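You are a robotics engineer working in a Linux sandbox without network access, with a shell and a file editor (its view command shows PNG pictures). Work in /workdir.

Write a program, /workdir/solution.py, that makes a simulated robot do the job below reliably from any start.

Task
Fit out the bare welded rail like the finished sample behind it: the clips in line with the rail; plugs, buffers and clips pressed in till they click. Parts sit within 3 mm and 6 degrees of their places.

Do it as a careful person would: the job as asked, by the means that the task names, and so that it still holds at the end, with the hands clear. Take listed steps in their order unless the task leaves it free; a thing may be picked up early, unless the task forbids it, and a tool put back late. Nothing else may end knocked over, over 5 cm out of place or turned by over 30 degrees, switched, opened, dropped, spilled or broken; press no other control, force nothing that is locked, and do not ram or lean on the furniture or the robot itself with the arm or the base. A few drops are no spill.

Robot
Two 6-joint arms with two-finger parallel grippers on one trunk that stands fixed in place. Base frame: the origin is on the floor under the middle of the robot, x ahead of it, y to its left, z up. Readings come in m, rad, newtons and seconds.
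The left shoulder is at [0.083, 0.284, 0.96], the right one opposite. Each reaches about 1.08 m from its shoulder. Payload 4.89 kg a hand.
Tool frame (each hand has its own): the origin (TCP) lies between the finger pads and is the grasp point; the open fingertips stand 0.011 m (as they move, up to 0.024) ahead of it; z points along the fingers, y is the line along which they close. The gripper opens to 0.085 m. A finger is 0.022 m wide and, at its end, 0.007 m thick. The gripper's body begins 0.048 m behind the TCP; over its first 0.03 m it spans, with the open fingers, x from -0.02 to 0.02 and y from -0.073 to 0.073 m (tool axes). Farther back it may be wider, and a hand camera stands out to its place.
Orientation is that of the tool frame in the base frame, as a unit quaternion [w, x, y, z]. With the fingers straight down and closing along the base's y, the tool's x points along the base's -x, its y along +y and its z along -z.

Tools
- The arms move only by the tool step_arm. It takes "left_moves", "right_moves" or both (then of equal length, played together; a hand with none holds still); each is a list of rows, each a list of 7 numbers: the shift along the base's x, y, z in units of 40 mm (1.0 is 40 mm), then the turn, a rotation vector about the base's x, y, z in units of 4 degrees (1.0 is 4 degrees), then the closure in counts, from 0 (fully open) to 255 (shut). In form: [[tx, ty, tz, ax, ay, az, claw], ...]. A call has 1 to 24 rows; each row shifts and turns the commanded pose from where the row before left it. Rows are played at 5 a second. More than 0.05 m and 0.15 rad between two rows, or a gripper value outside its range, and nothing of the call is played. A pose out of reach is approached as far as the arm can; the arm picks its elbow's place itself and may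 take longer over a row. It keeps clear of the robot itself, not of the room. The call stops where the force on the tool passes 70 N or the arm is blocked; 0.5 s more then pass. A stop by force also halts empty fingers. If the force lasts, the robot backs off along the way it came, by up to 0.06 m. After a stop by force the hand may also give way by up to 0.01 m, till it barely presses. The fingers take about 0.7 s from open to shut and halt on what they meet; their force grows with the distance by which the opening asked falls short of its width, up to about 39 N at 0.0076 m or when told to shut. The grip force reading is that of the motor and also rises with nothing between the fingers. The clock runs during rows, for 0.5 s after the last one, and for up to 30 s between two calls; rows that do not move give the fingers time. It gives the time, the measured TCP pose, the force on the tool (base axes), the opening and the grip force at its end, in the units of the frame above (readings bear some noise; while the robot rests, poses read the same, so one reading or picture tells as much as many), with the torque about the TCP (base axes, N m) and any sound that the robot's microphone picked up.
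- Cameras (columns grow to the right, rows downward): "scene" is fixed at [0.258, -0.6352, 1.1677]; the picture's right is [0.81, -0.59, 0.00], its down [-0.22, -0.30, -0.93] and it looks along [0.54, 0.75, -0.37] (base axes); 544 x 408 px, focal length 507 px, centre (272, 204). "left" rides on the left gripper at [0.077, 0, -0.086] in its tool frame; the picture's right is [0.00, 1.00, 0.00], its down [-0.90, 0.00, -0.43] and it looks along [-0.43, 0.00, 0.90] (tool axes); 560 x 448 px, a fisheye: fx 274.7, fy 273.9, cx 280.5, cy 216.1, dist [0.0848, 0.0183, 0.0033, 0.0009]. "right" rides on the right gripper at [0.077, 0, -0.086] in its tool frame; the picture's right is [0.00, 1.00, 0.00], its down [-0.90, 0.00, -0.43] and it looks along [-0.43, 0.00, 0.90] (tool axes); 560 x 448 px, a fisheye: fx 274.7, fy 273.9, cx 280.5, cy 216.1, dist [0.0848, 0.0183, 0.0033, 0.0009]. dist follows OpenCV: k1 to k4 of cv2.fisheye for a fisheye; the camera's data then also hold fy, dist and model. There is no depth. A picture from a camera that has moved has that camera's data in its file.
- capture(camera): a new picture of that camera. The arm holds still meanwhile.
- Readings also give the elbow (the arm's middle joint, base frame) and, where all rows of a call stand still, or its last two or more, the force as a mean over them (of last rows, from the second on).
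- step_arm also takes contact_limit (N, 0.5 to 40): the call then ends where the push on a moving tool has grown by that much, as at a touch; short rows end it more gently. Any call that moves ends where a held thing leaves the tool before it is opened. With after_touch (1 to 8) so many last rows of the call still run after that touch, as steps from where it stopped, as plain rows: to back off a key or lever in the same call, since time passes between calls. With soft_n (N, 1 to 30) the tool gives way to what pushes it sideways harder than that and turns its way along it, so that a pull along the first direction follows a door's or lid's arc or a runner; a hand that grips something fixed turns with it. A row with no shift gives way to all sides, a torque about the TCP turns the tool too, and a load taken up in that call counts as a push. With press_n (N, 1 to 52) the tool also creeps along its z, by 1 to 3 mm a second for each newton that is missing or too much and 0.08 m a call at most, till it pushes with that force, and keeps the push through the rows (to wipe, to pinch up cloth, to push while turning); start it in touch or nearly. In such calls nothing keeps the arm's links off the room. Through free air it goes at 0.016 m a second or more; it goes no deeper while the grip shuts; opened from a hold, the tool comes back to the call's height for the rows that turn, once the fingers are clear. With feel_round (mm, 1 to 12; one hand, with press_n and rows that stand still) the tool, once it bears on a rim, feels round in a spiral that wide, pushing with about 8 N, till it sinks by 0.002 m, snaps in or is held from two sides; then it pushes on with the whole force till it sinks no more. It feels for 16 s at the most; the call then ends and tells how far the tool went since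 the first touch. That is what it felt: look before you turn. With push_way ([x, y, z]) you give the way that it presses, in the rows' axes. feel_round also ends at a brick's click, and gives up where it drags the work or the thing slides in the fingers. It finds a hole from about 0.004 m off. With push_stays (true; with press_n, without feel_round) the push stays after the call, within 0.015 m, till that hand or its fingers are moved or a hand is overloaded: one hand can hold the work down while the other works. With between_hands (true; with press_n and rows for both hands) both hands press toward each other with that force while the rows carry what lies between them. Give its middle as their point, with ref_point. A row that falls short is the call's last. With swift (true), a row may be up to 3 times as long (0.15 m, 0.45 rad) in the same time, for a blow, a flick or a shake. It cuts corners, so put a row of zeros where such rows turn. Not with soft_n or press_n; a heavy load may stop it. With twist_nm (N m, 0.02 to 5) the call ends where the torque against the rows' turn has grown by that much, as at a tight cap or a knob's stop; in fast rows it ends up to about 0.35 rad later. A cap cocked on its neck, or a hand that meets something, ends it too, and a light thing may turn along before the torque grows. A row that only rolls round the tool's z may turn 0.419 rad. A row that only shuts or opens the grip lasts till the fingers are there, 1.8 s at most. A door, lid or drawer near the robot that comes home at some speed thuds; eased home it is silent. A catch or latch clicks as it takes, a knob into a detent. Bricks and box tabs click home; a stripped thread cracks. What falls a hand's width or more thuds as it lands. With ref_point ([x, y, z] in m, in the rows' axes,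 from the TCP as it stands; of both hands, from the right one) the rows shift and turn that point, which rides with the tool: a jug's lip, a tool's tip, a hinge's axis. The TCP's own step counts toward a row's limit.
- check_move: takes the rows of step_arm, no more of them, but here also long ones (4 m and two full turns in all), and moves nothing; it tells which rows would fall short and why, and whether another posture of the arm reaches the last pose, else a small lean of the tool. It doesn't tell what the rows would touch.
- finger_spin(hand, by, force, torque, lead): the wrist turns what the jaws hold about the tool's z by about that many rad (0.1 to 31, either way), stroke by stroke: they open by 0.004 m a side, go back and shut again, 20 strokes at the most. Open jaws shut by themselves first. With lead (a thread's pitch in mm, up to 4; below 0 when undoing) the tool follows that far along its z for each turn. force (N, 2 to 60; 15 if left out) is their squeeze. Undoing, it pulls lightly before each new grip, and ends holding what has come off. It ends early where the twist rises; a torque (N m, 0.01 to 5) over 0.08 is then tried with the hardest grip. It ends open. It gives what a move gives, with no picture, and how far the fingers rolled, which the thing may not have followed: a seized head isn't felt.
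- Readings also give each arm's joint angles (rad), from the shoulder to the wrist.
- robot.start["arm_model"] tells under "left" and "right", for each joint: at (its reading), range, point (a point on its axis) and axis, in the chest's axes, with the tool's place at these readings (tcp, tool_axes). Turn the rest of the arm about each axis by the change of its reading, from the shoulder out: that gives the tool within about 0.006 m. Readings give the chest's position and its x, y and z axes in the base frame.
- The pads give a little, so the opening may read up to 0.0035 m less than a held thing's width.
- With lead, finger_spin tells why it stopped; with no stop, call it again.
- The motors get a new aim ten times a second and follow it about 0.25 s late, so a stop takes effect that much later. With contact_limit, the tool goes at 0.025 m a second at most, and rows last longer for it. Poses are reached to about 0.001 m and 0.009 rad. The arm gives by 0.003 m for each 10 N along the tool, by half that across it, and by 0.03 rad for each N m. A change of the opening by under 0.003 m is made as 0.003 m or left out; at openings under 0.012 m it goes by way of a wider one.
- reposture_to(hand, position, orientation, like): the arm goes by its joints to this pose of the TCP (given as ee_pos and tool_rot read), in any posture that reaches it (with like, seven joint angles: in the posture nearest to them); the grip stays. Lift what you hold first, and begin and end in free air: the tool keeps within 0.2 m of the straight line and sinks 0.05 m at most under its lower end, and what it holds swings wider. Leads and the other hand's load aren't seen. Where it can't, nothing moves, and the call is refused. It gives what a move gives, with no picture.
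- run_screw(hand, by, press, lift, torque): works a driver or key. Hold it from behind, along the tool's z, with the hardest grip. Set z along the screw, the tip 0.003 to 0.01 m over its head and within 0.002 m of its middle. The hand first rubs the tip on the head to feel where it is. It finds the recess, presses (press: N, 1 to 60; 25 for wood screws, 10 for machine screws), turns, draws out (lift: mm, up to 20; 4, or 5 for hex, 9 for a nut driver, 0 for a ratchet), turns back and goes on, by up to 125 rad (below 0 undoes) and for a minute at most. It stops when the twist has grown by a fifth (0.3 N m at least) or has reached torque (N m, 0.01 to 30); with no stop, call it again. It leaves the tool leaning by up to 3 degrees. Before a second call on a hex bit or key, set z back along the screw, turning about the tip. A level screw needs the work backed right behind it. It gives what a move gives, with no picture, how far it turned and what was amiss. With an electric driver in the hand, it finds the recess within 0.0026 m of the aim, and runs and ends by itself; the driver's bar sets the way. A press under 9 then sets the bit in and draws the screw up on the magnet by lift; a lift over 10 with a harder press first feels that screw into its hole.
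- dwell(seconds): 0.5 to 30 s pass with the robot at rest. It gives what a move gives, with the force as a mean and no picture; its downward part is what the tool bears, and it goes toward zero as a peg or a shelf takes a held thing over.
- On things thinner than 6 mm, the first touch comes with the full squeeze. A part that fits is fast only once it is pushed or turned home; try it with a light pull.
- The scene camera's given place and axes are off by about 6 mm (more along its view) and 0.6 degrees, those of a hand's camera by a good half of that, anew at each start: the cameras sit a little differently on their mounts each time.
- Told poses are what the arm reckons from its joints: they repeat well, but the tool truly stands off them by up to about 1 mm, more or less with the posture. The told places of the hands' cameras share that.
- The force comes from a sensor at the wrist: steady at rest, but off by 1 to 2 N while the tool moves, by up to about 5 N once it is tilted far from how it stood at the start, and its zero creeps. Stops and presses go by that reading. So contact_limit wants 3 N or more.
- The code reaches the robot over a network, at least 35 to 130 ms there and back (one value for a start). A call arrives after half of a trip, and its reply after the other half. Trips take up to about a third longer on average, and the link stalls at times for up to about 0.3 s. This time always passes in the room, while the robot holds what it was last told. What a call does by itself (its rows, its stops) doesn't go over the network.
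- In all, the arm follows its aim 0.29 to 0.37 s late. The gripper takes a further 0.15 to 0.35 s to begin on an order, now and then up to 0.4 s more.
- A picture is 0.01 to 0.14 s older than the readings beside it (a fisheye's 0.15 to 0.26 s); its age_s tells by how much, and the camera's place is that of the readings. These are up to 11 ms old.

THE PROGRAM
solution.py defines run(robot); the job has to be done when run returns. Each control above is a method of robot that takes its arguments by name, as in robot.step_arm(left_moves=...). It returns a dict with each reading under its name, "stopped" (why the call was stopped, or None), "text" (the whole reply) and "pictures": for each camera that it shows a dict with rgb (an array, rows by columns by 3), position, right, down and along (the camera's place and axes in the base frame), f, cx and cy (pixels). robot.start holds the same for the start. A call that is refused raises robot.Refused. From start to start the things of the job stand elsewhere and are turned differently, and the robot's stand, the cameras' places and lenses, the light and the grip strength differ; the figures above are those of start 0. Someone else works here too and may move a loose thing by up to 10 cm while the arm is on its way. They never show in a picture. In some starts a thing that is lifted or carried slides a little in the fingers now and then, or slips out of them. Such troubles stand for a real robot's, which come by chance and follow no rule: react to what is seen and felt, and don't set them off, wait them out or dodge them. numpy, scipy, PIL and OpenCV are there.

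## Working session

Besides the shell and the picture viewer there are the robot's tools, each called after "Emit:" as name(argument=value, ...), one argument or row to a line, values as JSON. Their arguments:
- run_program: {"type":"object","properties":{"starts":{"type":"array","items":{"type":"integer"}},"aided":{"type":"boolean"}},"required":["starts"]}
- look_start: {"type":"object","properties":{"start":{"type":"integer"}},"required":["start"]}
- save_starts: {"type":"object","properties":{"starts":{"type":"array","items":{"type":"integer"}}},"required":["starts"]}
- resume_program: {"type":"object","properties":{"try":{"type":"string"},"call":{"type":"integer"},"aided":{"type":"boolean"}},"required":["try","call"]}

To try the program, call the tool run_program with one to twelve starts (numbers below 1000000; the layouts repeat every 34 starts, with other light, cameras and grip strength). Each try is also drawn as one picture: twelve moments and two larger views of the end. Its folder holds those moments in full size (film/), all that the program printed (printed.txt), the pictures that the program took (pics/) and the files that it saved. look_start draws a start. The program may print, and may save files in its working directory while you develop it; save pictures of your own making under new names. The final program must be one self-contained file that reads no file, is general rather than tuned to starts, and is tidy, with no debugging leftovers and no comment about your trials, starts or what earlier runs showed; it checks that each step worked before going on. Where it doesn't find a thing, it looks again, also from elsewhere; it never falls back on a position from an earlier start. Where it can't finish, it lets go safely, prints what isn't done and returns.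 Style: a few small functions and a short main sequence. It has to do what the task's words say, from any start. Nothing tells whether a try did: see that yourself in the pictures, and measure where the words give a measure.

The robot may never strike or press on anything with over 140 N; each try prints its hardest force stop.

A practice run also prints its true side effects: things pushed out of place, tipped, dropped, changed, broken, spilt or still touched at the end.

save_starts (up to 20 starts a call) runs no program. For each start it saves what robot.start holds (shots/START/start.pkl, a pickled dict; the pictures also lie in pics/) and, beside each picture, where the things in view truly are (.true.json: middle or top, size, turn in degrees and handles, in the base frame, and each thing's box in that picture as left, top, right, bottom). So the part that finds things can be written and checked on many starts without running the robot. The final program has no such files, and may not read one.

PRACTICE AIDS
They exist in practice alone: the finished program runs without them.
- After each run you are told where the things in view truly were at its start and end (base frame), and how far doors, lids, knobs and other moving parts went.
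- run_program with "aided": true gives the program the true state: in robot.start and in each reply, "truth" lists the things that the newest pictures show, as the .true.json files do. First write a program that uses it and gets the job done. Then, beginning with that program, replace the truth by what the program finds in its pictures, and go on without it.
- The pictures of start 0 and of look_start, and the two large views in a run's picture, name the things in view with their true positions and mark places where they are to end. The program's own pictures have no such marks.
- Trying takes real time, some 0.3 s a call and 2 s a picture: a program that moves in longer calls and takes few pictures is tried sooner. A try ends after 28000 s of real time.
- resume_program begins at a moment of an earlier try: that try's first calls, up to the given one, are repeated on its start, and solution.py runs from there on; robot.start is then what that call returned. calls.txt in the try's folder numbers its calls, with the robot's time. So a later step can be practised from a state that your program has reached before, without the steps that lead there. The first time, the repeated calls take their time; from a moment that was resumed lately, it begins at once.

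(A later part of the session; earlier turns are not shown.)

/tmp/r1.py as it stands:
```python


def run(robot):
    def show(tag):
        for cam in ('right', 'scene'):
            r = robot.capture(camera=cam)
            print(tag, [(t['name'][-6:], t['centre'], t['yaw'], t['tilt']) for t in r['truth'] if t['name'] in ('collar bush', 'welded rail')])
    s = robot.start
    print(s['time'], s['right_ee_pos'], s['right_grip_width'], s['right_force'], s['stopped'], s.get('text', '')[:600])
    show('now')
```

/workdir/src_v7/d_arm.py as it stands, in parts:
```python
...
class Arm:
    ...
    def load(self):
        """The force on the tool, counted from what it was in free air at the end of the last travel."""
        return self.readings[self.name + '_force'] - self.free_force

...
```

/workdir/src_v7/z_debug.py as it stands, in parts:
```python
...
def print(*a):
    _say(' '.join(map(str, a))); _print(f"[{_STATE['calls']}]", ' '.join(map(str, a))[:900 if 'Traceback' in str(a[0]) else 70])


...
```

```bash
cd /workdir; ls runs/027_start88 | head; cut -c1-260 runs/027_start88/trace.txt | head -150
```

```text
calls.txt
film
film.png
log.pkl
pics
printed.txt
solution.py
trace.txt
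[14 41s] sighted [0, 1, 2, 3, 4, 5] [856.2 -48.5 779.9] 89.6 err [ 0.2 -1.5 -0.1] y90 t0
[14 41s] surveyed stand rail clip block bush block bush bush buffer buffer plug plug clip clip | plugNone plugNone clip0 bush1 buffer2 clip3 buffer4 bush5
[16 48s] hover plug [ 629.1 -369.4  751.2] tilt 0 x 91 err [ 1.1 -0.4  0.2] y-90 t0
[16 48s] move right cost 0.0 pick az 1 lean -0 -> [-170.    0.   35.] [ 855.1 -218.5] az -0 lean -0 short 0.0
[22 59s] gripped w 0.0 off [-0.4 -0.3  0. ] f [ 0.7  0.4 -0.4]
Trouble: missed the plug
[28 70s] sighted [0, 1, 2, 3, 4, 5] [855.8 -48.4 780. ] 89.7 err [-0.2 -1.4 -0. ] y90 t0
[30 75s] hover plug [ 728.2 -381.9  751.2] tilt 0 x 87 err [ 0.2 -0.9  0.2] y-94 t0
[30 75s] move right cost 0.0 pick az -3 lean -0 -> [-170.    0.   35.] [ 855.  -218.4] az -0 lean -0 short 0.0
[36 87s] gripped w 40.0 off [-0.3 -0.3  0.3] f [-0.5 -0.7 -0.1]
[37 88s] lifted load=[-0.3  0.  -0.6]
[39 91s] sighted [0, 1, 2, 3, 4, 5] [855.8 -48.2 779.8] 89.7 err [-0.2 -1.2 -0.2] y90 t0
[39 91s] held err [ 0.9 -0.3 -0.2] y-90 t0
[43 98s] peck [0. 0.] depth 11.5 off [0.2 0.3] f [ 0.1 -0.1  0.2] tq [1. 7. 2.]
[50 106s] pressed [-2.  -0.2 46.6] click True
[58 122s] hover plug [690.6 -51.3 751.2] tilt 0 x -23 err [-0.4 -0.3  0.2] y157 t0
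[58 122s] move left cost 0.1 pick az -23 lean 12 -> [170.   0.  60.] [856.8 121.8] az -0 lean 12 short 0.0
[64 136s] gripped w 40.0 off [-0.3 -0.   0.8] f [-0.7 -0.5  0.2]
[65 138s] lifted load=[-0.4  0.1 -0.4]
[67 142s] sighted [0, 1, 2, 3, 4, 5] [852.9 -49.1 780.2] 88.9 err [-2.1 -1.1  0.2] y89 t0
[67 142s] held err [-0.2 -0.2 -0.5] y180 t1
[74 152s] peck [0. 0.] depth 11.4 off [0.1 0.4] f [-0.5  0.1 -0.8] tq [ 0. -6.  0.]
[78 157s] pressed [-2.7  1.3 21.7] click True
[84 165s] hover clip [732.3 194.6 763. ] tilt 0 x 74 err [-1.7 -0.4  0. ] y-106 t0
[84 165s] move left cost 0.2 pick az -16 lean 24 -> [22.  0.  0.] [853.4 -27.1] az -1 lean 24 short 0.0
[88 176s] gripped w 22.0 off [ 0.2 -0.2  0.1] f [ 0.2 -0.3  0.3]
[89 177s] lifted load=[ 0.4 -0.7 -0.5]
Trouble: test drop clip 7
[105 212s] sighted [0, 1, 2, 4, 5] [854.8 -48.5 779.9] 89.3 err [ 0.8 -0.5 -0.1] y89 t0
[119 287s] hover clip [662.5  25.6 749. ] tilt 90 x 29 err [-0.5  0.6  0. ] y29 t90
[119 287s] move right cost 1.0 pick az -61 lean -45 -> [22.  0.  0.] [855.1 -26.5] az -1 lean 45 short 3.6
[125 300s] gripped w 22.0 off [-0.4 -0.1  0.1] f [ 0.6  0.2 -0.2]
[126 302s] lifted load=[ 0.2  0.2 -0.5]
[129 309s] sighted [0, 1, 2, 4, 5] [854.  -49.1 780.5] 89.5 err [ 0.  -1.1  0.5] y89 t0
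[129 309s] held err [ 0.1 -0.5 -0.1] y89 t1
[136 319s] peck [0. 0.] depth -9.4 off [0.3 0.3] f [-2.8  0.4  2.7] tq [20. -7. 34.]
[142 326s] peck [-1.4  0. ] depth -9.3 off [1.5 0. ] f [0.  1.5 2.5] tq [ 11. -14.  27.]
[148 333s] peck [1.4 0. ] depth -9.4 off [-0.5  0.2] f [-1.5  1.3  3.1] tq [19. -6. 28.]
[154 340s] peck [-0.7 -1.2] depth -9.2 off [1.4 0.7] f [-0.6  1.   3.1] tq [ 19. -14.  32.]
[160 347s] peck [-0.7  1.2] depth -9.4 off [ 1.3 -1.4] f [0.7 1.1 1.9] tq [ 20. -11.  31.]
[166 354s] peck [ 0.7 -1.2] depth -9.3 off [0.1 1. ] f [-1.3  1.   2.8] tq [ 17. -14.  29.]
[172 361s] peck [0.7 1.2] depth -9.4 off [ 0.7 -0.2] f [-1.4  0.6  3.9] tq [19. -5. 29.]
[178 368s] peck [-2.8  0. ] depth -9.2 off [1.2 0. ] f [-0.8  1.   4.2] tq [25. -6. 35.]
[184 375s] peck [2.8 0. ] depth -9.4 off [-0.3  0.7] f [-3.4 -0.6  5.9] tq [13. -5. 26.]
[190 382s] peck [-2.1 -1.2] depth -9.5 off [1.  0.3] f [-0.5  1.8  3.6] tq [ 14. -11.  24.]
[196 389s] peck [-2.1  1.2] depth -9.2 off [ 0.8 -0.6] f [-1.9  0.3  3.1] tq [15. -4. 25.]
[202 396s] peck [ 2.1 -1.2] depth -9.2 off [-0.5  0.8] f [-1.6  1.2  2.3] tq [ 11. -24.  27.]
[208 403s] peck [2.1 1.2] depth -9.3 off [ 0.1 -0.7] f [-2.7 -0.9  3.7] tq [16. -6. 29.]
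[214 410s] peck [ 0.  -2.4] depth -9.2 off [0.8 0.7] f [-1.1  1.1  4. ] tq [18. -9. 26.]
[220 417s] peck [0.  2.4] depth -9.4 off [ 0.5 -0.9] f [-2.8 -0.7  3.2] tq [10. -7. 26.]
[226 424s] peck [-3.5 -1.2] depth -9.1 off [1.1 0.9] f [-0.2  1.4  3.8] tq [ 19. -12.  31.]
[232 431s] peck [-3.5  1.2] depth -9.3 off [ 1.7 -0.8] f [-1.5  0.1  3.5] tq [10.  0. 22.]
[238 438s] peck [ 3.5 -1.2] depth -9.3 off [-0.8  0.8] f [-2.2  0.6  4.3] tq [ 15. -23.  31.]
[244 446s] peck [3.5 1.2] depth -9.3 off [-0.  -0.6] f [-2.7 -1.1  3.1] tq [ 13. -20.  26.]
[250 452s] peck [-1.4 -2.4] depth -9.2 off [0.6 0.4] f [-1.1  0.3  4.9] tq [25. -4. 35.]
[256 459s] peck [-1.4  2.4] depth -9.2 off [ 0.8 -0.3] f [-2.9 -0.5  3.7] tq [ 7. -8. 26.]
[262 466s] peck [ 1.4 -2.4] depth -9.1 off [-0.   0.8] f [-1.4  1.3  2.9] tq [ 11. -14.  23.]
[268 473s] peck [1.4 2.4] depth -9.2 off [ 0.7 -0.4] f [-1.2 -0.6  2.8] tq [ 15. -16.  28.]
[274 480s] peck [-4.2  0. ] depth -9.1 off [1.1 0.2] f [-0.6  1.4  3.3] tq [ 20. -17.  33.]
[280 488s] peck [4.2 0. ] depth -9.2 off [-0.3  0.4] f [-1.3  0.7  2.8] tq [ 19. -18.  30.]
[286 494s] peck [-2.8 -2.4] depth -9.1 off [0.9 0.3] f [0.  0.8 4.2] tq [ 21. -12.  34.]
[292 501s] peck [-2.8  2.4] depth -9.1 off [ 0.6 -0.2] f [-2.3 -1.1  3.2] tq [11. -4. 25.]
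Trouble: the clip does not go into its hole
[308 545s] sighted [0, 1, 2, 4, 5] [853.1 -53.7 779.9] 89.7 err [-0.9 -0.7 -0.1] y90 t0
[322 600s] gripped w 25.6 off [-0.   0.  -0.3] f [0.7 0.1 0.2]
Trouble: missed the clip
[328 614s] sighted [0, 1, 2, 4, 5] [853.  -53.8 779.9] 89.3 err [-1.  -0.8 -0.1] y89 t0
[346 702s] hover clip [661.8  25.4 749. ] tilt 90 x 28 err [-1.2  0.4  0. ] y28 t90
[346 702s] move left cost 1.8 pick az -62 lean -37 -> [22.  0.  0.] [853.3 -31.8] az -1 lean 53 short 3.6
[352 715s] gripped w 22.0 off [ 0.7 -0.1  0. ] f [ 0.3  0.5 -0.5]
[353 716s] lifted load=[ 0.1  0.2 -0.5]
[356 724s] sighted [0, 1, 2, 4, 5] [852.7 -53.6 779.2] 88.8 err [-1.3 -0.6 -0.8] y89 t0
[356 724s] held err [-1.3  0.1 -2.1] y89 t1
[363 734s] peck [0. 0.] depth -9.2 off [-0.8 -0.3] f [-2.1  1.3  2.9] tq [ 11. -28.  -3.]
[369 741s] peck [-1.4  0. ] depth -9.1 off [ 0.5 -0.4] f [-3.2  0.7  2. ] tq [ 17. -22.   5.]
[375 748s] peck [1.4 0. ] depth -9.2 off [-0.4 -0.8] f [-2.9  1.3  2.1] tq [ 10. -28.  -5.]
[381 755s] peck [-0.7 -1.2] depth -9.1 off [1.5 0.3] f [-2.9  1.3  2.4] tq [ 11. -22.   1.]
[387 762s] peck [-0.7  1.2] depth -9.0 off [ 0.6 -0.5] f [-2.6  1.1  1.6] tq [ 12. -26.  -1.]
[393 769s] peck [ 0.7 -1.2] depth -9.2 off [-0.2  0.4] f [-3.3  2.4  3. ] tq [  7. -19.  -6.]
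[399 776s] peck [0.7 1.2] depth -9.1 off [-0.3 -1.3] f [-2.   1.1  1.2] tq [ 13. -36.  -4.]
[405 783s] peck [-2.8  0. ] depth -9.2 off [1.2 0.4] f [-2.1  1.4  2.6] tq [ 14. -24.   0.]
[411 790s] peck [2.8 0. ] depth -9.3 off [-0.7 -0.5] f [-3.   1.6  2.9] tq [ 14. -23.  -3.]
[417 797s] peck [-2.1 -1.2] depth -9.1 off [1.3 0.2] f [-2.3  1.6  2.9] tq [ 13. -16.  -1.]
[423 804s] peck [-2.1  1.2] depth -9.0 off [ 0.4 -0.3] f [-2.3  1.6  2.4] tq [  9. -26.  -4.]
[429 811s] peck [ 2.1 -1.2] depth -9.3 off [-0.6 -0.2] f [-3.   1.6  2.3] tq [  9. -37.  -4.]
[435 818s] peck [2.1 1.2] depth -9.1 off [-0.8 -1.2] f [-4.  -0.4  3.1] tq [ 10. -20.  -5.]
[441 825s] peck [ 0.  -2.4] depth -9.1 off [1.3 0.5] f [-1.1  1.7  1.9] tq [ 11. -24.   0.]
[447 832s] peck [0.  2.4] depth -9.1 off [-0.4  0. ] f [-2.7  0.5  2.8] tq [ 13. -22.   6.]
[453 839s] peck [-3.5 -1.2] depth -9.2 off [ 0.7 -0.5] f [-2.8  2.1  2.3] tq [  8. -31.  -1.]
[459 846s] peck [-3.5  1.2] depth -9.1 off [ 0.3 -0.8] f [-2.8  1.7  2.6] tq [ 10. -37.  -6.]
[465 853s] peck [ 3.5 -1.2] depth -9.1 off [-0.2 -0.7] f [-3.2  1.   3. ] tq [ 14. -24.   2.]
[471 860s] peck [3.5 1.2] depth -9.1 off [-0.4 -1.1] f [-2.9 -1.1  3.1] tq [  8. -18.   0.]
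[477 867s] peck [-1.4 -2.4] depth -9.1 off [1.2 0.4] f [-2.5  1.9  2.4] tq [ 16. -28.   1.]
[483 874s] peck [-1.4  2.4] depth -9.1 off [-0.1 -0.4] f [-2.8  1.1  2.7] tq [ 13. -33.  -3.]
[489 881s] peck [ 1.4 -2.4] depth -9.3 off [ 0.3 -0.1] f [-2.9  2.3  2.3] tq [ 11. -29.  -1.]
[495 888s] peck [1.4 2.4] depth -9.1 off [-0.3 -0.7] f [-3.7  0.1  3. ] tq [ 18. -25.  10.]
[501 895s] peck [-4.2  0. ] depth -9.2 off [1.5 0.3] f [-2.6  1.1  2.6] tq [ 17. -29.   7.]
[507 902s] peck [4.2 0. ] depth -9.1 off [-0.5 -0.6] f [-3.   1.4  2.5] tq [  9. -30.  -4.]
[513 909s] peck [-2.8 -2.4] depth -9.0 off [ 0.5 -0.3] f [-1.8  2.   1.8] tq [ 12. -31.  -2.]
[519 916s] peck [-2.8  2.4] depth -9.0 off [-0.7 -0.6] f [-2.1  0.8  3.3] tq [ 12. -27.   2.]
Trouble: the clip does not go into its hole
[539 966s] sighted [0, 1, 2, 4, 5] [853.8 -57.1 780.1] 89.7 err [-0.2 -1.1  0.1] y90 t0
[556 1046s] hover clip [662.2  24.8 749. ] tilt 90 x 28 err [-0.8 -0.2  0. ] y28 t90
[556 1046s] move right cost 3.0 pick az -62 lean -45 -> [-110.   -0.   -0.] [ 853.2 -167.1] az -0 lean 45 short 3.6
[562 1060s] gripped w 22.0 off [-0.2  0.2  0.3] f [ 0.7 -0.4 -0.5]
[563 1061s] lifted load=[ 0.6  0.  -1.1]
Trouble: test drop clip 10
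[581 1103s] sighted [1, 2, 4, 5] [853.9 -56.1 780. ] 89.9 err [-0.1 -0.1 -0. ] y90 t0
[587 1130s] gripped w 25.6 off [-0.2 -0.3  0.2] f [ 0.5 -0.7 -0.2]
Trouble: missed the clip
Trouble: the rail is not where it was seen
[600 1175s] sighted [0, 1, 2, 4, 5] [853.4 -56.1 779.8] 89.7 err [-0.6 -0.1 -0.2] y90 t0
Trouble: the clip is no longer where it was
[628 1311s] sighted [0, 1, 2, 4, 5] [852.3 -56.6 779.7] 89.6 err [-1.7 -0.6 -0.3] y90 t0
Trouble: the clip is no longer where it was
[644 1377s] sighted [1, 2, 4, 5] [852.3 -57.  779.4] 89.6 err [-1.7 -1.  -0.6] y90 t0
Trouble: the clip is no longer where it was
[655 1438s] sighted [0, 1, 2, 4, 5] [852.4 -56.2 779.8] 89.5 err [-1.6 -0.2 -0.2] y90 t0
Trouble: the clip is no longer where it was
[664 1485s] sighted [0, 1, 2, 4, 5] [853.8 -56.9 779.9] 90.2 err [-0.2 -0.9 -0.1] y90 t0
Trouble: the clip is no longer where it was
[675 1540s] sighted [1, 2, 4, 5] [853.6 -56.3 779.9] 89.6 err [-0.4 -0.3 -0.1] y90 t0
Trouble: the clip is no longer where it was
[686 1584s] sighted [0, 1, 2, 4, 5] [854.3 -56.5 779.9] 89.7 err [ 0.3 -0.5 -0.1] y90 t0
Trouble: the clip is no longer where it was
[699 1651s] sighted [0, 1, 2, 4, 5] [854.1 -57.1 779.7] 89.9 err [ 0.1 -1.1 -0.3] y90 t0
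Trouble: the clip is no longer where it was
[708 1693s] sighted [0, 1, 2, 4, 5] [852.9 -56.1 780. ] 90.0 err [-1.1 -0.1 -0. ] y90 t0
[711 1713s] hover clip [ 870.9 -165.6  789. ] tilt 90 x 128 err [-2.1 -4.6 -0. ] y105 t90
Trouble: the clip is no longer where it was
[721 1755s] sighted [0, 1, 2, 4, 5] [854.1 -56.1 780.6] 89.7 err [ 0.1 -0.1  0.6] y90 t0
Trouble: the clip is no longer where it was
[734 1819s] sighted [0, 1, 2, 4, 5] [854.6 -56.5 780.1] 89.8 err [ 0.6 -0.5  0.1] y90 t0
[741 1871s] hover clip [851.9 -38.5 789.1] tilt 90 x 167 err [-2.1 -4.5  4.1] y-76 t0
Trouble: the clip is no longer where it was
[751 1919s] sighted [0, 1, 2, 4, 5] [853.8 -56.2 779.9] 89.7 err [-0.2 -0.2 -0.1] y90 t0
[755 1947s] hover clip [ 871.1 -161.4  788.9] tilt 90 x 99 err [-1.9 -0.4 -0.1] y105 t90
Trouble: the clip is no longer where it was
[765 1988s] sighted [1, 2, 4, 5] [852.4 -57.3 779.5] 89.6 err [-1.6 -1.3 -0.5] y90 t0
Trouble: the clip is no longer where it was
Giving up: too much has gone wrong
Not done: clip, bush, buffer, clip, buffer, bush
END t=2034 cpu=682
```

```bash
cd /workdir; cat src/a_geometry.py; cat src/d_arm.py
```

```text
"""Fit out the bare rail like the sample: plugs, clips, buffers and bushes.

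The hand cameras find the things by fitting their shapes to colour masks. A planner chooses hand,
grip and lean from reach and clearance, and sets a part down in between where one grip won't do.
Each part is lowered into its hole by touch and pressed until its click is heard.
"""
from contextlib import suppress
from copy import copy
from dataclasses import dataclass, replace
from functools import lru_cache
from itertools import product

import cv2
import numpy as np
from scipy.optimize import least_squares
from scipy.spatial.transform import Rotation

MM, DEG = 0.001, np.pi / 180
X, Y, UP = np.eye(3)
TABLE = 0.74
WORK_AREA = np.array([[0.50, -0.60], [1.40, 0.60]])


# ---------------------------------------------------------------- geometry

def unit(v):
    return v / np.linalg.norm(v, axis=-1, keepdims=True)


def ramp(value, low, high):
    return np.clip((value - low) / (high - low), 0, 1)


def heading(angle):
    return np.stack([np.cos(angle), np.sin(angle), np.zeros_like(angle, float)], -1)


def bearing(v):
    return np.arctan2(v[..., 1], v[..., 0])


def dot(a, b):
    return (a * b).sum(-1)


def frame(place=(0, 0, 0), axes=np.eye(3)):
    pose = np.eye(4)
    pose[:3, :3], pose[:3, 3] = axes, place
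    return pose


def turn(rotvec):
    return frame(axes=cv2.Rodrigues(np.array(rotvec, float))[0])


def apply(pose, points):
    """Points carried by a pose, or by each of a stack of poses."""
    place = pose[:3, 3] if pose.ndim == 2 else pose[:, None, :3, 3]
    return points @ pose[..., :3, :3].swapaxes(-1, -2) + place


def lifted(pose, rise):
    return pose + np.multiply.outer(rise, frame(UP) - frame())


def spun(pose, rotvec):
    """The pose turned where it stands, about the base's axes."""
    return frame(pose[:3, 3], (turn(rotvec) @ pose)[:3, :3])


def gap(a, b):
    """Shift and turn from one pose to another."""
    return b[:3, 3] - a[:3, 3], Rotation.from_matrix(b[:3, :3] @ a[:3, :3].T).as_rotvec()


def apart(a, b):
    return np.linalg.norm(a[:2, 3] - b[:2, 3])


def box(xs, ys, zs):
    return np.array(list(product(xs, ys, zs)), float) * MM


def lathe(*rings, sides=16):
    """Convex body of revolution through (radius, height) rings, in mm."""
    angles = np.arange(sides) * 2 * np.pi / sides
    return np.array([r * heading(a) + z * UP for r, z in rings for a in angles]) * MM


def slab(*rings):
    """Convex body of square section with blunt corners through (half width, height) rings, in mm."""
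    return np.vstack([box((-a, a), (-b, b), (z,)) for r, z in rings for a, b in ((r, r - 2.5), (r - 2.5, r))])


# ---------------------------------------------------------------- the things of the job

@dataclass(eq=False)
class Kind:
    """Shape as convex solids. A part's origin is where it meets the rail, its stem points down."""
    name: str
    colour: str
    solids: list
    rests: tuple = ((0, 0),)      # stable poses, likeliest first, as turns about x and y in degrees
    symmetry: int = 2             # equal poses in a turn about its z; 0 if round
    grip: float = 0.0             # height at which the pads take it

    def __post_init__(self):
        self.points = np.vstack(self.solids)
        self.low, self.high = self.points.min(0), self.points.max(0)
        self.middle = (self.low + self.high) / 2
        self.radius = np.linalg.norm(self.points - self.middle, axis=1).max()
        self.spins = np.array([turn(angle * DEG * UP) for angle in range(0, 360, 360 // (self.symmetry or 24))])
        self.rests = [turn(np.array([*angles, 0]) * DEG) for angles in self.rests]


STEM = lathe((2.6, -10.5), (4.1, -6.5), (4.1, 3))
PLUG = Kind('plug', 'dark', [slab((20, 0), (20, 6), (17.4, 8.5)), slab((15.2, -14), (16.6, -11), (16.6, 3))],
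            ((0, 0), (73, 0), (180, 0)), 4, 6 * MM)
BUSH = Kind('bush', 'gold', [lathe((12.3, 0), (12.3, 9.5)), lathe((7.3, -36.5), (7.3, 3))],
            ((0, 0), (82, 0), (180, 0)), 0, 6.5 * MM)
BUFFER = Kind('buffer', 'red', [lathe((11, 0), (10.9, 11), (8.4, 15.3), (5, 16)), STEM],
              ((90, 0), (120, 0), (180, 0), (51, 0)), 0, 11.5 * MM)
CLIP = Kind('clip', 'white', [box((-11, 11), (-9, 9), (0, 4)), box((-11, 11), (-9, -5), (0, 20)),
                              box((-11, 11), (5, 9), (0, 20)), STEM + 0.5 * MM * UP],
            ((90, 0), (0, 90), (180, 0), (0, 50)), 2, 13.5 * MM)
RAIL = Kind('rail', 'white', [box((-200, 200), (-30, 30), (-40, 0)), box((-190, -150), (-20, 20), (-9, 35)),
                              box((150, 190), (-20, 20), (-9, 60))], symmetry=1)
CLIP_BLOCK = Kind('clip block', 'blue', [box((-97, 97), (-22, 22), (-18, 0))])
BUSH_BLOCK = Kind('bush block', 'blue', [box((-47, 47), (-22, 22), (-42, 0))])
STAND = Kind('stand', 'green', [box((-220, 220), (-43, 43), (-48, 0))])
SAMPLE = box((-215, 215), (-35, 35), (0, 115))
DECK = box((-148, 148), (-26, 26), (-1, 0))
PARTS, BLOCKS = (PLUG, CLIP, BUFFER, BUSH), (CLIP_BLOCK, BUSH_BLOCK)
HOLES = np.array([-110, -66, -22, 22, 66, 110]) * MM
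BORES = np.array([7.5, 15.2, 7.5, 7.5, 7.5, 15.2]) * MM
MOUTHS = (np.array([-170, 0, 35]) * MM, np.array([170, 0, 60]) * MM)


@dataclass(eq=False)
class Thing:
    kind: Kind
    pose: np.ndarray
    seen_from: float = np.inf
    patches: tuple = ()           # the cut-outs of the last pictures that it was fitted to
    perch: 'Seat' = None          # the mouth on which a plug lies loose, squarely or cocked

    def solids(self):
        extra = [SAMPLE] if self.kind is STAND else []
        return [apply(self.pose, solid) for solid in self.kind.solids + extra]

    def middle(self):
        return apply(self.pose, self.kind.middle)


@dataclass(eq=False)
class Seat:
    """A place on the rail, the kind of part it takes, and how far that part has got."""
    kind: Kind
    place: np.ndarray
    hole: int = None
    filled: bool = False
    done: bool = False
    tries: int = 0


def resting(kind, pose, ground):
    """The pose shifted up or down till the thing lies on the ground."""
    return lifted(pose, ground - apply(pose, kind.points)[:, 2].min())


def fingertip(opening):
    """How far the fingertips stand ahead of the TCP: they swing forward as they shut."""
    return np.sqrt(0.0575 ** 2 - (opening / 2 - 0.0057) ** 2) - 0.033


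def fingers(opening):
    """Pad and linkage of each finger in the tool frame, as convex clouds of points."""
    pad = [(11, 0, 0), (11, 8, 0), (11, 0, -9), (11, 9, -9), (11, 0, -18), (11, 14, -18),
           (11, 0, -28), (11, 15, -28), (11, 0, -38), (11, 16, -38)]
    link = [(20, 0, -39), (20, 16, -39), (15, 33, -45), (21, 5, -52)]
    root = np.array([0, opening / 2, fingertip(opening)])
    pad, link = (np.vstack([box((-x, 0, x), (y,), (z,)) for x, y, z in rows]) + root for rows in (pad, link))
    link = np.vstack([link, box((-17, 0, 17), (52,), (-46,)), box((-21, 0, 21), (10, 35, 68), (-62, -82))])
    return [solid * [1, side, 1] for solid in (pad, link) for side in (-1, 1)]


# ---------------------------------------------------------------- the arms

UPPER_ARM, FOREARM, WRIST_SIDE, WRIST_OUT, TOOL_LENGTH = 0.425, 0.392, 0.134, 0.1, 0.2421
OPEN = 0.085


class Trouble(Exception):
    """A step didn't work; the job goes on from a new look."""


class Stuck(Exception):
    """The job cannot go on."""


def claw_for(opening):
    return float(np.clip((OPEN - opening) * 3000, 0, 255))


def tool_pose(place, azimuth, lean):
    """Fingers down, leaning toward the azimuth; the camera is on the side opposite to it."""
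    z = heading(azimuth) * np.sin(lean) - UP * np.cos(lean)
    y = heading(azimuth + np.pi / 2)
    return frame(place, np.column_stack([np.cross(y, z), y, z]))


@lru_cache
def hand_points(opening):
    """Points on the outside of fingers, gripper body and camera, in the tool frame."""
    body = lathe(*[(43, z) for z in range(-72, -300, -22)], sides=12)
    return np.vstack([*fingers(opening), body, box((60, 81, 102), (-20, 0, 20), (-78, -99, -120)),
                      box((-61,), (-20, 0, 20), (-80, -102, -125))])


class Terrain:
    """Height map of the known things, with three widths of margin round them."""
    CELL, CORNER = 2 * MM, np.array([0.3, -0.8])

    def __init__(self, things):
        heights = np.full((800, 600), TABLE, np.float32)
        for solid in sorted((s for thing in things for s in thing.solids()), key=lambda s: s[:, 2].max()):
            outline = cv2.convexHull(((solid[:, :2] - self.CORNER) / self.CELL).round().astype(np.int32))
            cv2.fillConvexPoly(heights, outline, solid[:, 2].max())
        disc = cv2.getStructuringElement(cv2.MORPH_ELLIPSE, (7, 7))
        self.tight = cv2.dilate(heights, disc[2:5, 2:5])
        self.roomy = cv2.dilate(self.tight, disc)
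        self.wide = cv2.dilate(self.roomy, disc, iterations=8)

    def height(self, points, heights):
        cells = np.clip(((points[..., :2] - self.CORNER) / self.CELL).round().astype(int), 0, [599, 799])
        return heights[cells[..., 1], cells[..., 0]]

    def clearance(self, points, heights):
        return (points[..., 2] - self.height(points, heights)).min(-1)


class Arm:
    """One arm with its gripper and camera. Both arms share the dict of newest readings."""

    def __init__(self, robot, name, readings):
        self.robot, self.name, self.readings = robot, name, readings
        self.side = 1 if name == 'left' else -1
        self.base = np.array([0.06, 0.42 * self.side, 0.96])
        self.claw, self.clicks, self.mount, self.failed_at = 0, 0, np.eye(4), []
        self.free_force = np.zeros(3)

    def pose(self):
        w, x, y, z = self.readings[self.name + '_tool_rot']
        return frame(self.readings[self.name + '_ee_pos'], Rotation.from_quat([x, y, z, w]).as_matrix())

    def opening(self):
        return self.readings[self.name + '_grip_width']

    def load(self):
        """The force on the tool, counted from what it was in free air at the end of the last travel."""
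        return self.readings[self.name + '_force'] - self.free_force

    def posture(self, poses):
        """For tool poses, elbow up: joint angles, whether they are in reach, and where the wrist's housings are."""
        x, y, z, place = np.moveaxis(poses[..., :3, :], -1, 0)
        wrist = place - TOOL_LENGTH * z - self.base
        span = np.linalg.norm(wrist[..., :2], axis=-1)
        swing = bearing(wrist) + self.side * np.arcsin(np.minimum(1, WRIST_SIDE / span))
        out, across = heading(swing), heading(swing + np.pi / 2)
        pitch = np.arctan2(dot(z, out), -z[..., 2])
        link = out * np.cos(pitch)[..., None] + UP * np.sin(pitch)[..., None]
        inner = wrist - WRIST_OUT * link
        reach, rise = dot(inner, out), inner[..., 2]
        bend = (reach ** 2 + rise ** 2 - UPPER_ARM ** 2 - FOREARM ** 2) / (2 * UPPER_ARM * FOREARM)
        elbow = np.arccos(np.clip(bend, -1, 1))
        shoulder = np.arctan2(reach, rise) - np.arctan2(FOREARM * np.sin(elbow), UPPER_ARM + FOREARM * bend)
        roll = self.side * np.arctan2(-dot(link, y), -dot(link, x))
        joints = np.stack([swing, shoulder, elbow, pitch, np.arcsin(dot(z, across)), roll], -1)
        housings = [wrist] + [inner + share * self.side * WRIST_SIDE * across for share in (0, 0.5, 1)]
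        return joints, (bend > -0.8) & (bend < 0.965) & (abs(roll) < 2.98), self.base + np.stack(housings, -2)

    def tool_at(self, joints):
        swing, shoulder, elbow, pitch, yaw, roll = joints
        out, across = heading(swing), heading(swing + np.pi / 2)
        forearm = sum(length * (out * np.sin(angle) + UP * np.cos(angle))
                      for length, angle in ((UPPER_ARM, shoulder), (FOREARM, shoulder + elbow)))
        link = out * np.cos(pitch) + UP * np.sin(pitch)
        z = (out * np.sin(pitch) - UP * np.cos(pitch)) * np.cos(yaw) + across * np.sin(yaw)
        x = apply(turn(-self.side * roll * z), -link)
        place = self.base + forearm - self.side * WRIST_SIDE * across + WRIST_OUT * link + TOOL_LENGTH * z
        return frame(place, np.column_stack([x, np.cross(z, x), z]))

    def play(self, rows, **options):
        """Play rows of (shift, turn); False if the robot stopped them."""
        rows = [[*map(float, shift / 0.04), *map(float, rotvec / (4 * DEG)), self.claw] for shift, rotvec in rows]
        for first in range(0, len(rows), 24):
            try:
                reply = self.robot.step_arm(**{self.name + '_moves': rows[first:first + 24]}, **options)
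            except self.robot.Refused as refusal:
                raise Trouble(f'the robot refused a move: {refusal}')
            self.readings.update(reply)
            self.clicks += 'snap' in str(reply.get('heard'))
            if reply['stopped']:
                return False
        return True

    def shift(self, by, rows=1, **options):
        return self.play([(np.array(by) / rows, np.zeros(3))] * rows, **options)

    def follow(self, poses, step=0.04, rest=0, **options):
        rows = []
        for here, there in zip([self.pose(), *poses], poses):
            shift, rotvec = gap(here, there)
            count = int(np.ceil(max(np.linalg.norm(shift) / step, np.linalg.norm(rotvec) / 0.14) - 1e-3))
            rows += [(shift / max(count, 1), rotvec / max(count, 1))] * count
        return self.play(rows + [np.zeros((2, 3))] * rest, **options)

    def settle(self, goal):
        """Take out what a move fell short by."""
        for _ in range(3):
            if np.linalg.norm(gap(self.pose(), goal)[0]) > 0.3 * MM:
                self.follow([goal], rest=1)

    def travel(self, goal, terrain, load):
        """Go to a pose by the lowest arc of the joints that clears the terrain with hand and load."""
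        points = np.vstack([hand_points(round(self.opening(), 3)), load])
        for level in np.arange(TABLE, 1.1, 0.015):
            ends = [self.raised(pose, level) for pose in (self.pose(), goal)]
            count = int(np.abs(ends[1] - ends[0]) @ [20, 12, 12, 4, 4, 7]) + 2
            path = [self.tool_at(joints) for joints in np.linspace(*ends, count)]
            if terrain.clearance(apply(np.array(path), points), terrain.roomy).min() > 0.015:
                break
        arrived = self.follow(self.thinned(path) + [goal], rest=2)
        if not arrived or np.linalg.norm(gap(self.pose(), goal)[0]) > 0.006:
            raise Trouble(f'the {self.name} arm did not arrive: {self.readings["stopped"]}')
        self.free_force = np.array(self.readings[self.name + '_force'])

    def raised(self, pose, level):
        """Joint angles for a pose lifted to a level, drawn in toward the shoulder as far as needed."""
        pose = lifted(pose, max(0, level - pose[2, 3]))
        inward = unit(self.base - pose[:3, 3]) * [1, 1, 0]
        for back, roll in product(np.arange(0, 0.3, 0.01), (0, 0.3, -0.3)):
            joints, in_reach, _ = self.posture(frame(back * inward) @ pose @ turn(roll * UP))
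            if in_reach:
                return joints
        raise Trouble(f'the {self.name} arm is out of its working posture')

    @staticmethod
    def thinned(path):
        """The poses of a fine path that are about one row apart."""
        kept = path[:1]
        for pose, following in zip(path, path[1:]):
            shift, rotvec = gap(kept[-1], following)
            if np.linalg.norm(shift) > 0.04 or np.linalg.norm(rotvec) > 0.14:
                kept.append(pose)
        return kept + path[-1:]

    def grip(self, opening):
        self.claw = claw_for(opening)
        self.shift((0, 0, 0))

    def shot(self):
        return self.robot.capture(camera=self.name)['pictures'][self.name], self.pose(), self.opening()

    def view(self):
        return View(*self.shot(), self.mount)
```

```bash
cd /workdir; cut -c1-200 runs/027_start71/trace.txt | grep -v peck | tail -70; echo ------; cut -c1-200 runs/027_start69/trace.txt | grep -v peck | sed -n 15,60p; cat dev/pv.py dev/r1.py
```

```text
[80 169s] hover clip [760.  146.3 763. ] tilt 0 x 98 err [-1.  -0.7  0. ] y-81 t0
[80 169s] move right cost 1.0 pick az 8 lean 45 -> [22.  0.  0.] [980.9 -43.5] az -7 lean 45 short 0.0
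[86 184s] gripped w 22.0 off [-0.7 -0.1 -0. ] f [ 0.2 -0.6 -0.4]
[87 186s] lifted load=[ 0.1 -0.2 -0.5]
[88 188s] STOP/HEARD stopped in row 6 (right hand): the held thing left the tool; the commanded pose is now the measured one None
Trouble: the right arm did not arrive: stopped in row 6 (right hand): the held thing left the tool; the commanded pose is now the measured one
[96 209s] sighted [0, 1, 2, 3, 4, 5] [985.1 -22.1 780.1] -97.0 err [ 0.1 -0.1  0.1] y-97 t0
[100 226s] hover clip [806.8   9.7 749. ] tilt 90 x -67 err [0.8 0.7 0. ] y-67 t90
[100 226s] move left cost 1.8 pick az -157 lean -37 -> [22.  0.  0.] [982.4 -43.9] az -7 lean 53 short 3.8
[106 238s] gripped w 22.0 off [-0.6 -0.5  0.2] f [0.6 0.  0.6]
[107 239s] lifted load=[-0.4  0.2 -0.1]
[110 248s] sighted [0, 1, 2, 3, 4, 5] [984.1 -21.2 779.5] -97.1 err [-0.9  0.8 -0.5] y-97 t0
[110 248s] held err [-0.5  0.7  0.2] y82 t0
[124 279s] gripped w 22.0 off [0.1 0.2 0. ] f [ 0.6 -0.1  0.5]
[128 283s] pressed [ 0.1 -0.4 21.7] click True
[137 303s] hover clip [819.2 183.1 749. ] tilt 90 x 82 err [-0.8  0.1  0. ] y82 t90
[137 303s] move left cost 3.1 pick az -8 lean -0 -> None [760. 400.] az -60 lean -0 short 0.0
[143 316s] gripped w 22.0 off [-0.  -0.2 -0.3] f [-0.5  0.   0.1]
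[144 317s] lifted load=[-0.2  0.3 -0.5]
[151 329s] hover clip [762.  395.5 749. ] tilt 90 x 30 err [-1.   0.5  0. ] y30 t90
[151 329s] move left cost 2.0 pick az -60 lean -37 -> [-110.   -0.   -0.] [997.7  88. ] az -7 lean 53 short 3.6
[157 339s] gripped w 22.0 off [-0.1 -0.   0. ] f [ 0.   0.6 -0.1]
[158 341s] lifted load=[ 0.5  0.4 -0.3]
Trouble: test drop clip 19
[176 382s] sighted [1, 2, 4, 5] [985.4 -20.2 780.1] -97.0 err [0.4 0.8 0.1] y-97 t0
Trouble: the clip is no longer where it was
[201 514s] sighted [1, 2, 4, 5] [984.6 -22.8 779.4] -97.1 err [-0.4 -1.8 -0.6] y-97 t0
[209 540s] gripped w 22.0 off [0.2 0.6 0.1] f [0.2 1.3 0.6]
[212 543s] pressed [ 0.7  0.9 15.6] click True
[219 560s] hover buffer [886.4  78.5 751. ] tilt 90 x -141 err [ 0.4 -0.5  0. ] y130 t90
[219 560s] move left cost 1.7 pick az -231 lean -37 -> [-22.  -0.  -0.] [987.4  -0.9] az -52 lean 53 short 5.0
[224 574s] gripped w 20.6 off [-0.  -0.3  0.1] f [-0.6  0.4  0. ]
[225 576s] lifted load=[-0.7 -0.2 -0.9]
Trouble: test drop buffer 9
[243 631s] sighted [1, 4, 5] [983.5 -23.3 779.7] -97.1 err [-1.5 -1.3 -0.3] y-97 t0
[247 665s] hover buffer [976.8  12.8 790.7] tilt 90 x -143 err [-1.2  0.8 -0.3] y-143 t90
[247 665s] move left cost 8.8 pick az -22 lean 47 -> None [880. 360.] az -53 lean 47 short 0.0
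[253 691s] gripped w 23.4 off [-0.4  0.1 -0. ] f [ 0.6  0.6 -0.4]
[254 693s] lifted load=[ 0.3  0.5 -0.5]
[262 711s] hover buffer [880.8 360.8 751. ] tilt 90 x -173 err [-0.2 -1.2  0. ] y-173 t90
[262 711s] move left cost 1.6 pick az -263 lean -37 -> [-22.  -0.  -0.] [986.2  -1.5] az -52 lean 53 short 5.0
[268 728s] gripped w 20.3 off [0.4 0.5 0. ] f [0.4 0.2 0.5]
[269 730s] lifted load=[ 0.2 -0.4 -0.7]
[272 739s] sighted [1, 2, 4, 5] [984.2 -21.4 779.3] -97.2 err [-0.8  0.6 -0.7] y-97 t0
[272 739s] held err [-0.7  0.5 -1.6] y-39 t1
[287 761s] touch left az -37 lean 53 height 2.5
[290 764s] pressed [-2.   0.7 15.6] click True
[295 774s] hover buffer [864.1 256.5 751. ] tilt 90 x -133 err [ 1.1 -0.5  0. ] y137 t90
[295 774s] move left cost 3.3 pick az -223 lean -37 -> [66.  0.  0.] [976.  -86.9] az -7 lean 53 short 5.0
[301 786s] gripped w 20.6 off [-0.1 -0.2  0.6] f [0.6 0.6 0.4]
[302 788s] lifted load=[0.4 0.  0.3]
[305 795s] sighted [1, 4, 5] [984.3 -21.5 779.5] -97.1 err [-0.7  0.5 -0.5] y-97 t0
[305 795s] held err [-0.2  0.7 -1.8] y174 t1
[320 827s] touch right az 23 lean 37 height 2.3
[322 829s] pressed [-1.3 -0.6 11. ] click True
[329 845s] hover bush [861.4 -32.  763. ] tilt 0 x -3 err [-1.6  1.   0. ] y21 t0
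[329 845s] move left cost 1.7 pick az -33 lean 53 -> [-66.  -0.  -0.] [992.4  44. ] az -52 lean 53 short 8.2
[335 856s] gripped w 24.8 off [0.9 0.4 0.4] f [-0.4 -0.2  0.4]
[336 857s] lifted load=[-0.5 -0.3 -0.4]
[338 860s] sighted [1] [983.8 -21.2 780. ] -97.1 err [-1.2  0.8 -0. ] y-97 t0
[338 860s] held err [-1.4  2.6  0.1] y3 t1
[349 883s] hover bush [736.8 -25.4 763. ] tilt 0 x 4 err [-1.2 -1.4  0. ] y-43 t0
[349 883s] move right cost 1.8 pick az 34 lean 45 -> [110.   0.   0.] [ 970.2 -130.4] az -22 lean 45 short 2.2
[355 899s] gripped w 24.5 off [-0.3 -0.2 -0.6] f [-0.3  0.3 -0.3]
[356 900s] lifted load=[-0.4  0.  -1.6]
Trouble: test drop bush 43
[372 937s] sighted [5] [982.8 -21.  780. ] -97.1 err [-2.2  1.  -0. ] y-97 t0
Giving up: the search found nothing more
Not done: bush
END t=1472 cpu=523
------
[51 119s] held err [-0.5  0.4  0.3] y88 t1
[63 135s] pressed [-3.3  1.1 30.4] click True
[69 144s] hover clip [699.2  74.9 763. ] tilt 0 x 90 err [-0.8 -0.1  0. ] y-90 t0
[69 144s] move left cost 0.2 pick az 0 lean 24 -> [22.  0.  0.] [895.9  13.5] az -1 lean 24 short 0.0
[72 155s] gripped w 21.8 off [-0.  -0.1  0.2] f [-0.5  0.4 -0.3]
[73 156s] lifted load=[-0.1  0.4 -1.1]
[75 159s] sighted [0, 1, 2, 3, 4, 5] [894.9  -8.3 779.8] 89.0 err [-1.1 -0.3 -0.2] y89 t0
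[75 159s] held err [-0.8  0.5  0.1] y-91 t0
[84 171s] pressed [-3.6  2.2 22.3] click True
[93 191s] hover clip [698.8 125.5 763. ] tilt 0 x 90 err [-1.2  0.5  0. ] y-90 t0
[93 191s] move right cost 1.1 pick az -0 lean 12 -> [-110.   -0.   -0.] [ 892.9 -118.3] az -1 lean 12 short 0.0
[99 204s] gripped w 21.8 off [-0.2 -0.8 -0. ] f [-1.   0.  -0.6]
[100 206s] lifted load=[-0.5  0.5 -0.7]
[101 207s] STOP/HEARD stopped in row 4 (right hand): the held thing left the tool; the commanded pose is now the measured one None
Trouble: the right arm did not arrive: stopped in row 4 (right hand): the held thing left the tool; the commanded pose is now the measured one
[102 208s] STOP/HEARD None thud, thud
[108 229s] sighted [0, 1, 2, 4] [896.   -8.8 780.3] 89.3 err [ 1.  -0.8  0.3] y89 t0
[124 307s] hover buffer [825.9 109.9 751. ] tilt 90 x 133 err [-1.1 -0.1  0. ] y43 t90
[124 307s] move right cost 2.4 pick az 43 lean 24 -> None [ 760. -360.] az 60 lean 24 short 0.0
[130 323s] gripped w 20.7 off [ 0.2 -0.2  0.1] f [ 0.2 -0.4 -0.7]
[131 324s] lifted load=[ 0.6  0.4 -0.7]
[138 343s] hover buffer [ 765.5 -359.5  751. ] tilt 90 x 150 err [-0.5  0.5  0. ] y-30 t90
[138 343s] move right cost 1.1 pick az 60 lean -37 -> [-22.  -0.  -0.] [895.7 -30.8] az 14 lean 53 short 5.0
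[144 356s] gripped w 20.7 off [ 0.2 -0.3 -0.2] f [ 0.5 -1.1  0.5]
[145 357s] lifted load=[ 0.3 -0.9 -0.6]
[148 365s] sighted [0, 1, 2, 4, 5] [894.   -6.4 779.8] 89.3 err [-1.   1.6 -0.2] y89 t0
[148 365s] held err [-1.2  1.8 -0.2] y-137 t1
[163 388s] touch right az 14 lean 24 height 2.0
[168 393s] pressed [-3.5 -1.  28.6] click True
[174 410s] hover buffer [765.9 254.  751. ] tilt 90 x 71 err [-1.1 -0.   0. ] y-19 t90
[176 417s] hover buffer [766.4 254.  751. ] tilt 90 x 71 err [-0.6 -0.   0. ] y-19 t90
[176 417s] move left cost 3.7 pick az -19 lean -37 -> [66.  0.  0.] [894.8  59.6] az -16 lean 53 short 5.0
[182 428s] gripped w 20.7 off [0.2 0.1 0.7] f [-0.2 -0.2 -0.5]
[183 430s] lifted load=[-0.2 -0.3 -1. ]
[185 436s] sighted [0, 1, 4, 5] [894.4  -7.8 779.7] 89.2 err [-0.6  0.2 -0.3] y89 t0
[185 436s] held err [ 0.3  0.5 -0.8] y175 t1
[197 455s] touch left az -16 lean 24 height 2.3
[202 461s] pressed [-2.4  1.1 28.6] click True
[208 476s] hover bush [693.4 -41.1 763. ] tilt 0 x 3 err [-0.6  0.9  0. ] y163 t0
[208 476s] move right cost 0.2 pick az 33 lean 24 -> [-66.  -0.  -0.] [893.5 -73.8] az 59 lean 24 short 0.0
[213 491s] gripped w 24.6 off [-0.  -0.1 -0.2] f [-0.6  0.  -0.9]
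[214 492s] lifted load=[-0.2 -0.3 -1.8]
Trouble: test drop bush 43
[229 525s] sighted [0, 5] [894.7  -6.7 779.9] 89.3 err [-0.3  1.3 -0.1] y89 t0
[243 598s] hover bush [881.8 -62.4 790.3] tilt 82 x -138 err [-1.2  0.6  1.3] y-140 t78
[243 598s] move right cost 9.8 pick az -22 lean 17 -> None [680. -40.] az -34 lean 17 short 0.0
# pv.py RUNDIR:call ... : pictures of runs by call number
from lib import *
ims=[]
for a in sys.argv[1:]:
    r,cs=a.split(':'); L=pickle.load(open(f'/workdir/runs/{r}/log.pkl','rb'))
    for c in cs.split(','):
        l=min((l for l in L if l['cam'] and l['tag']!='start'),key=lambda l:abs(int(l['tag'])-int(c))); im=l['pic']['rgb'][...,::-1].copy(); cv2.putText(im,r[4:]+' '+l['tag']+' '+l['cam'],(5,20),0,.6,(0,255,255),1); ims.append(im)
mont(ims,3,'../v/a.png')
# r1.py RUN done-seats call...: what a fresh bench makes of single later pictures
from lib import *
from s1 import mounts
import copy as cp
def note(*a,**k): pass
import lib; lib.note=note
def bench_of(run):
    L=pickle.load(open(f'/workdir/runs/{run}/log.pkl','rb')); M=mounts(L); P=[l for l in L if l['cam'] and l['tag']!='start']
    V=lambda l:viewof(l,M[l['cam']])
    b=Bench(); b.views=[V(P[i]) for i in (0,2,1,3)]; b.observe(*b.views); v=V(P[4]); b.observe(v); b.seek_rail(v); b.sight_rail(v)
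    b.seats=[Seat(PLUG,m) for m in MOUTHS]+[Seat(k,HOLES[i]*X,i) for i,k in enumerate([CLIP,BUSH,BUFFER,CLIP,BUFFER,BUSH])]
    return b,{int(l['tag']):l for l in P},V
if __name__=='__main__':
    b,P,V=bench_of(sys.argv[1]); keep=[t for t in b.things if t.kind is not PLUG]
    for c in map(int,sys.argv[3:]):
        b.things=list(keep)
        for i,s in enumerate(b.seats): s.filled=s.done=str(i) in sys.argv[2]
        l=P[min(P,key=lambda t:abs(t-c))]; v=V(l); b.sight_rail(v); b.observe(v)
        b.all(PLUG) and print("   ",[(m.arm.name,round(m.cost,1),np.degrees(bearing(m.pick[:3,1])).round(),np.degrees(np.arcsin(-m.pick[2,0])).round(),m.width,m.least,m.goal[:3,3]) for t in b.all(PLUG) if t.perch for m in [plan(b,[Arm(None,h,l["read"]) for h in("left","right")],t,[t.perch])] if m]); print(l["tag"],[int(s.filled) for s in b.seats[:2]],[(t.middle()*1000).round() for t in b.all(PLUG)],[k['centre'] for k in l['truth'] if k['name']=='tube plug'])
```

```bash
cd /workdir/dev; export OMP_NUM_THREADS=1 OPENBLAS_NUM_THREADS=1; python3 pv.py 027_start88:105,108,112,129,308,312; cp ../v/a.png ../v/a88.png; python3 - <<'E'
import pickle
L=pickle.load(open('/workdir/runs/027_start88/log.pkl','rb'))
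print([l['tag'] for l in L if l['cam']])
last=None
for l in L:
    t=[(k['centre'],k.get('turn'),k.get('tilt')) for k in (l.get('truth') or []) if 'clip' in k['name'] and 'block' not in k['name']]
    if l['cam'] and t!=last: print(l['tag'],t); last=t
E
```

```text
['start', 'start', '4', '6', '10', '12', '14', '16', '26', '28', '30', '39', '58', '67', '84', '102', '105', '107', '110', '113', '116', '119', '129', '305', '308', '310', '314', '326', '328', '330', '334', '339', '343', '346', '356', '532', '536', '539', '543', '547', '549', '552', '556', '578', '581', '591', '593', '597', '600', '605', '609', '612', '616', '620', '625', '628', '630', '636', '640', '644', '647', '651', '655', '658', '662', '664', '667', '673', '675', '679', '683', '686', '689', '691', '696', '699', '701', '706', '708', '711', '714', '718', '721', '724', '728', '732', '734', '736', '738', '741', '743', '747', '751', '755', '757', '761', '765', '768', '772']
start [([0.734, 0.195, 0.763], None, 0), ([0.663, 0.025, 0.749], None, 90)]
102 [([0.854, -0.027, 0.786], None, 0), ([0.663, 0.025, 0.749], None, 90)]
129 [([0.854, -0.027, 0.786], None, 0), ([0.855, -0.026, 0.85], None, 1)]
305 [([0.854, -0.031, 0.785], None, 0), ([0.663, 0.025, 0.749], None, 90)]
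356 [([0.854, -0.031, 0.785], None, 0), ([0.854, -0.031, 0.852], None, 1)]
532 [([0.854, -0.034, 0.785], None, 0), ([0.663, 0.025, 0.749], None, 90)]
578 [([0.854, -0.034, 0.785], None, 0), ([0.873, -0.162, 0.789], None, 90)]
591 [([0.854, -0.034, 0.785], None, 0), ([0.873, -0.161, 0.789], None, 90)]
```

View /workdir/v/a88.png

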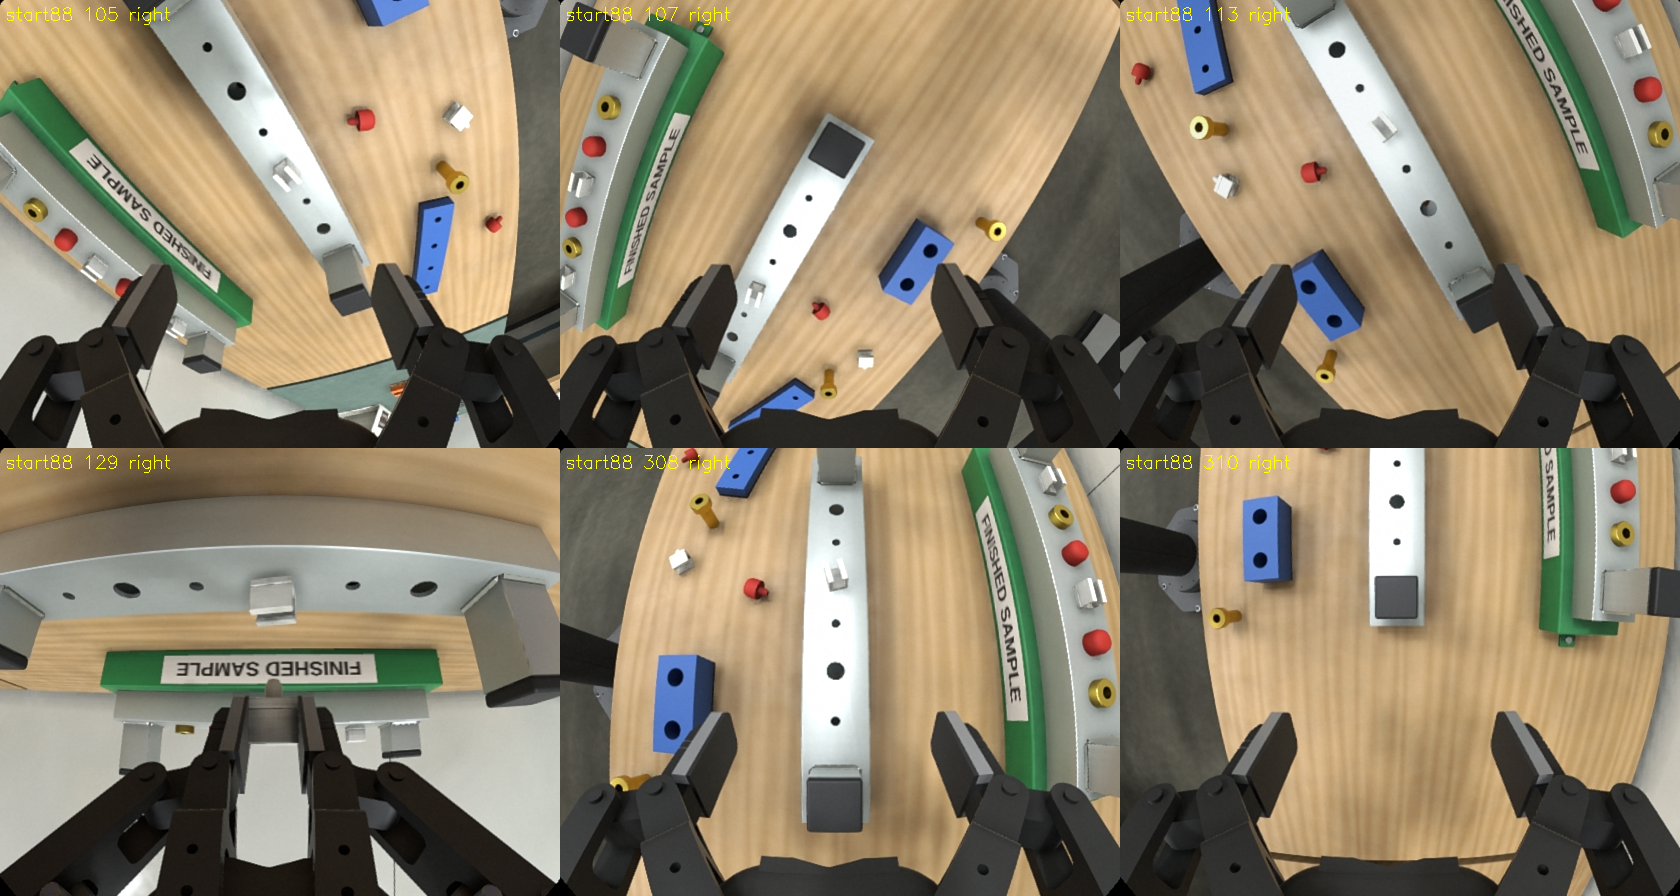

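```bash
cd /workdir/dev; export OMP_NUM_THREADS=1 OPENBLAS_NUM_THREADS=1; python3 - <<'E'
import pickle,numpy as np
L=pickle.load(open('/workdir/runs/027_start69/log.pkl','rb'))
for l in L:
    if l['tag']!='start' and 98<=int(l['tag'])<=108:
        r=l['read']; print(l['tag'],l['cam'],np.round(r['right_ee_pos'],3),r['right_grip_width'],[(k['centre'],k.get('tilt')) for k in (l.get('truth') or []) if 'clip' in k['name']])
print(L[5].keys())
E
sed -n 98,104p ../runs/027_start69/calls.txt | cut -c1-600; python3 pv.py 027_start69:93,105,108 027_start71:369,372,380; cp ../v/a.png ../v/a69.png
```

```text
98 202.6 s step_arm
99 203.9 s step_arm
100 205.5 s step_arm
101 206.9 s step_arm
102 208.3 s step_arm
103 209.7 s step_arm
104 215.4 s step_armTraceback (most recent call last):
  File "<stdin>", line 4, in <module>
ValueError: invalid literal for int() with base 10: 'sighted'
```

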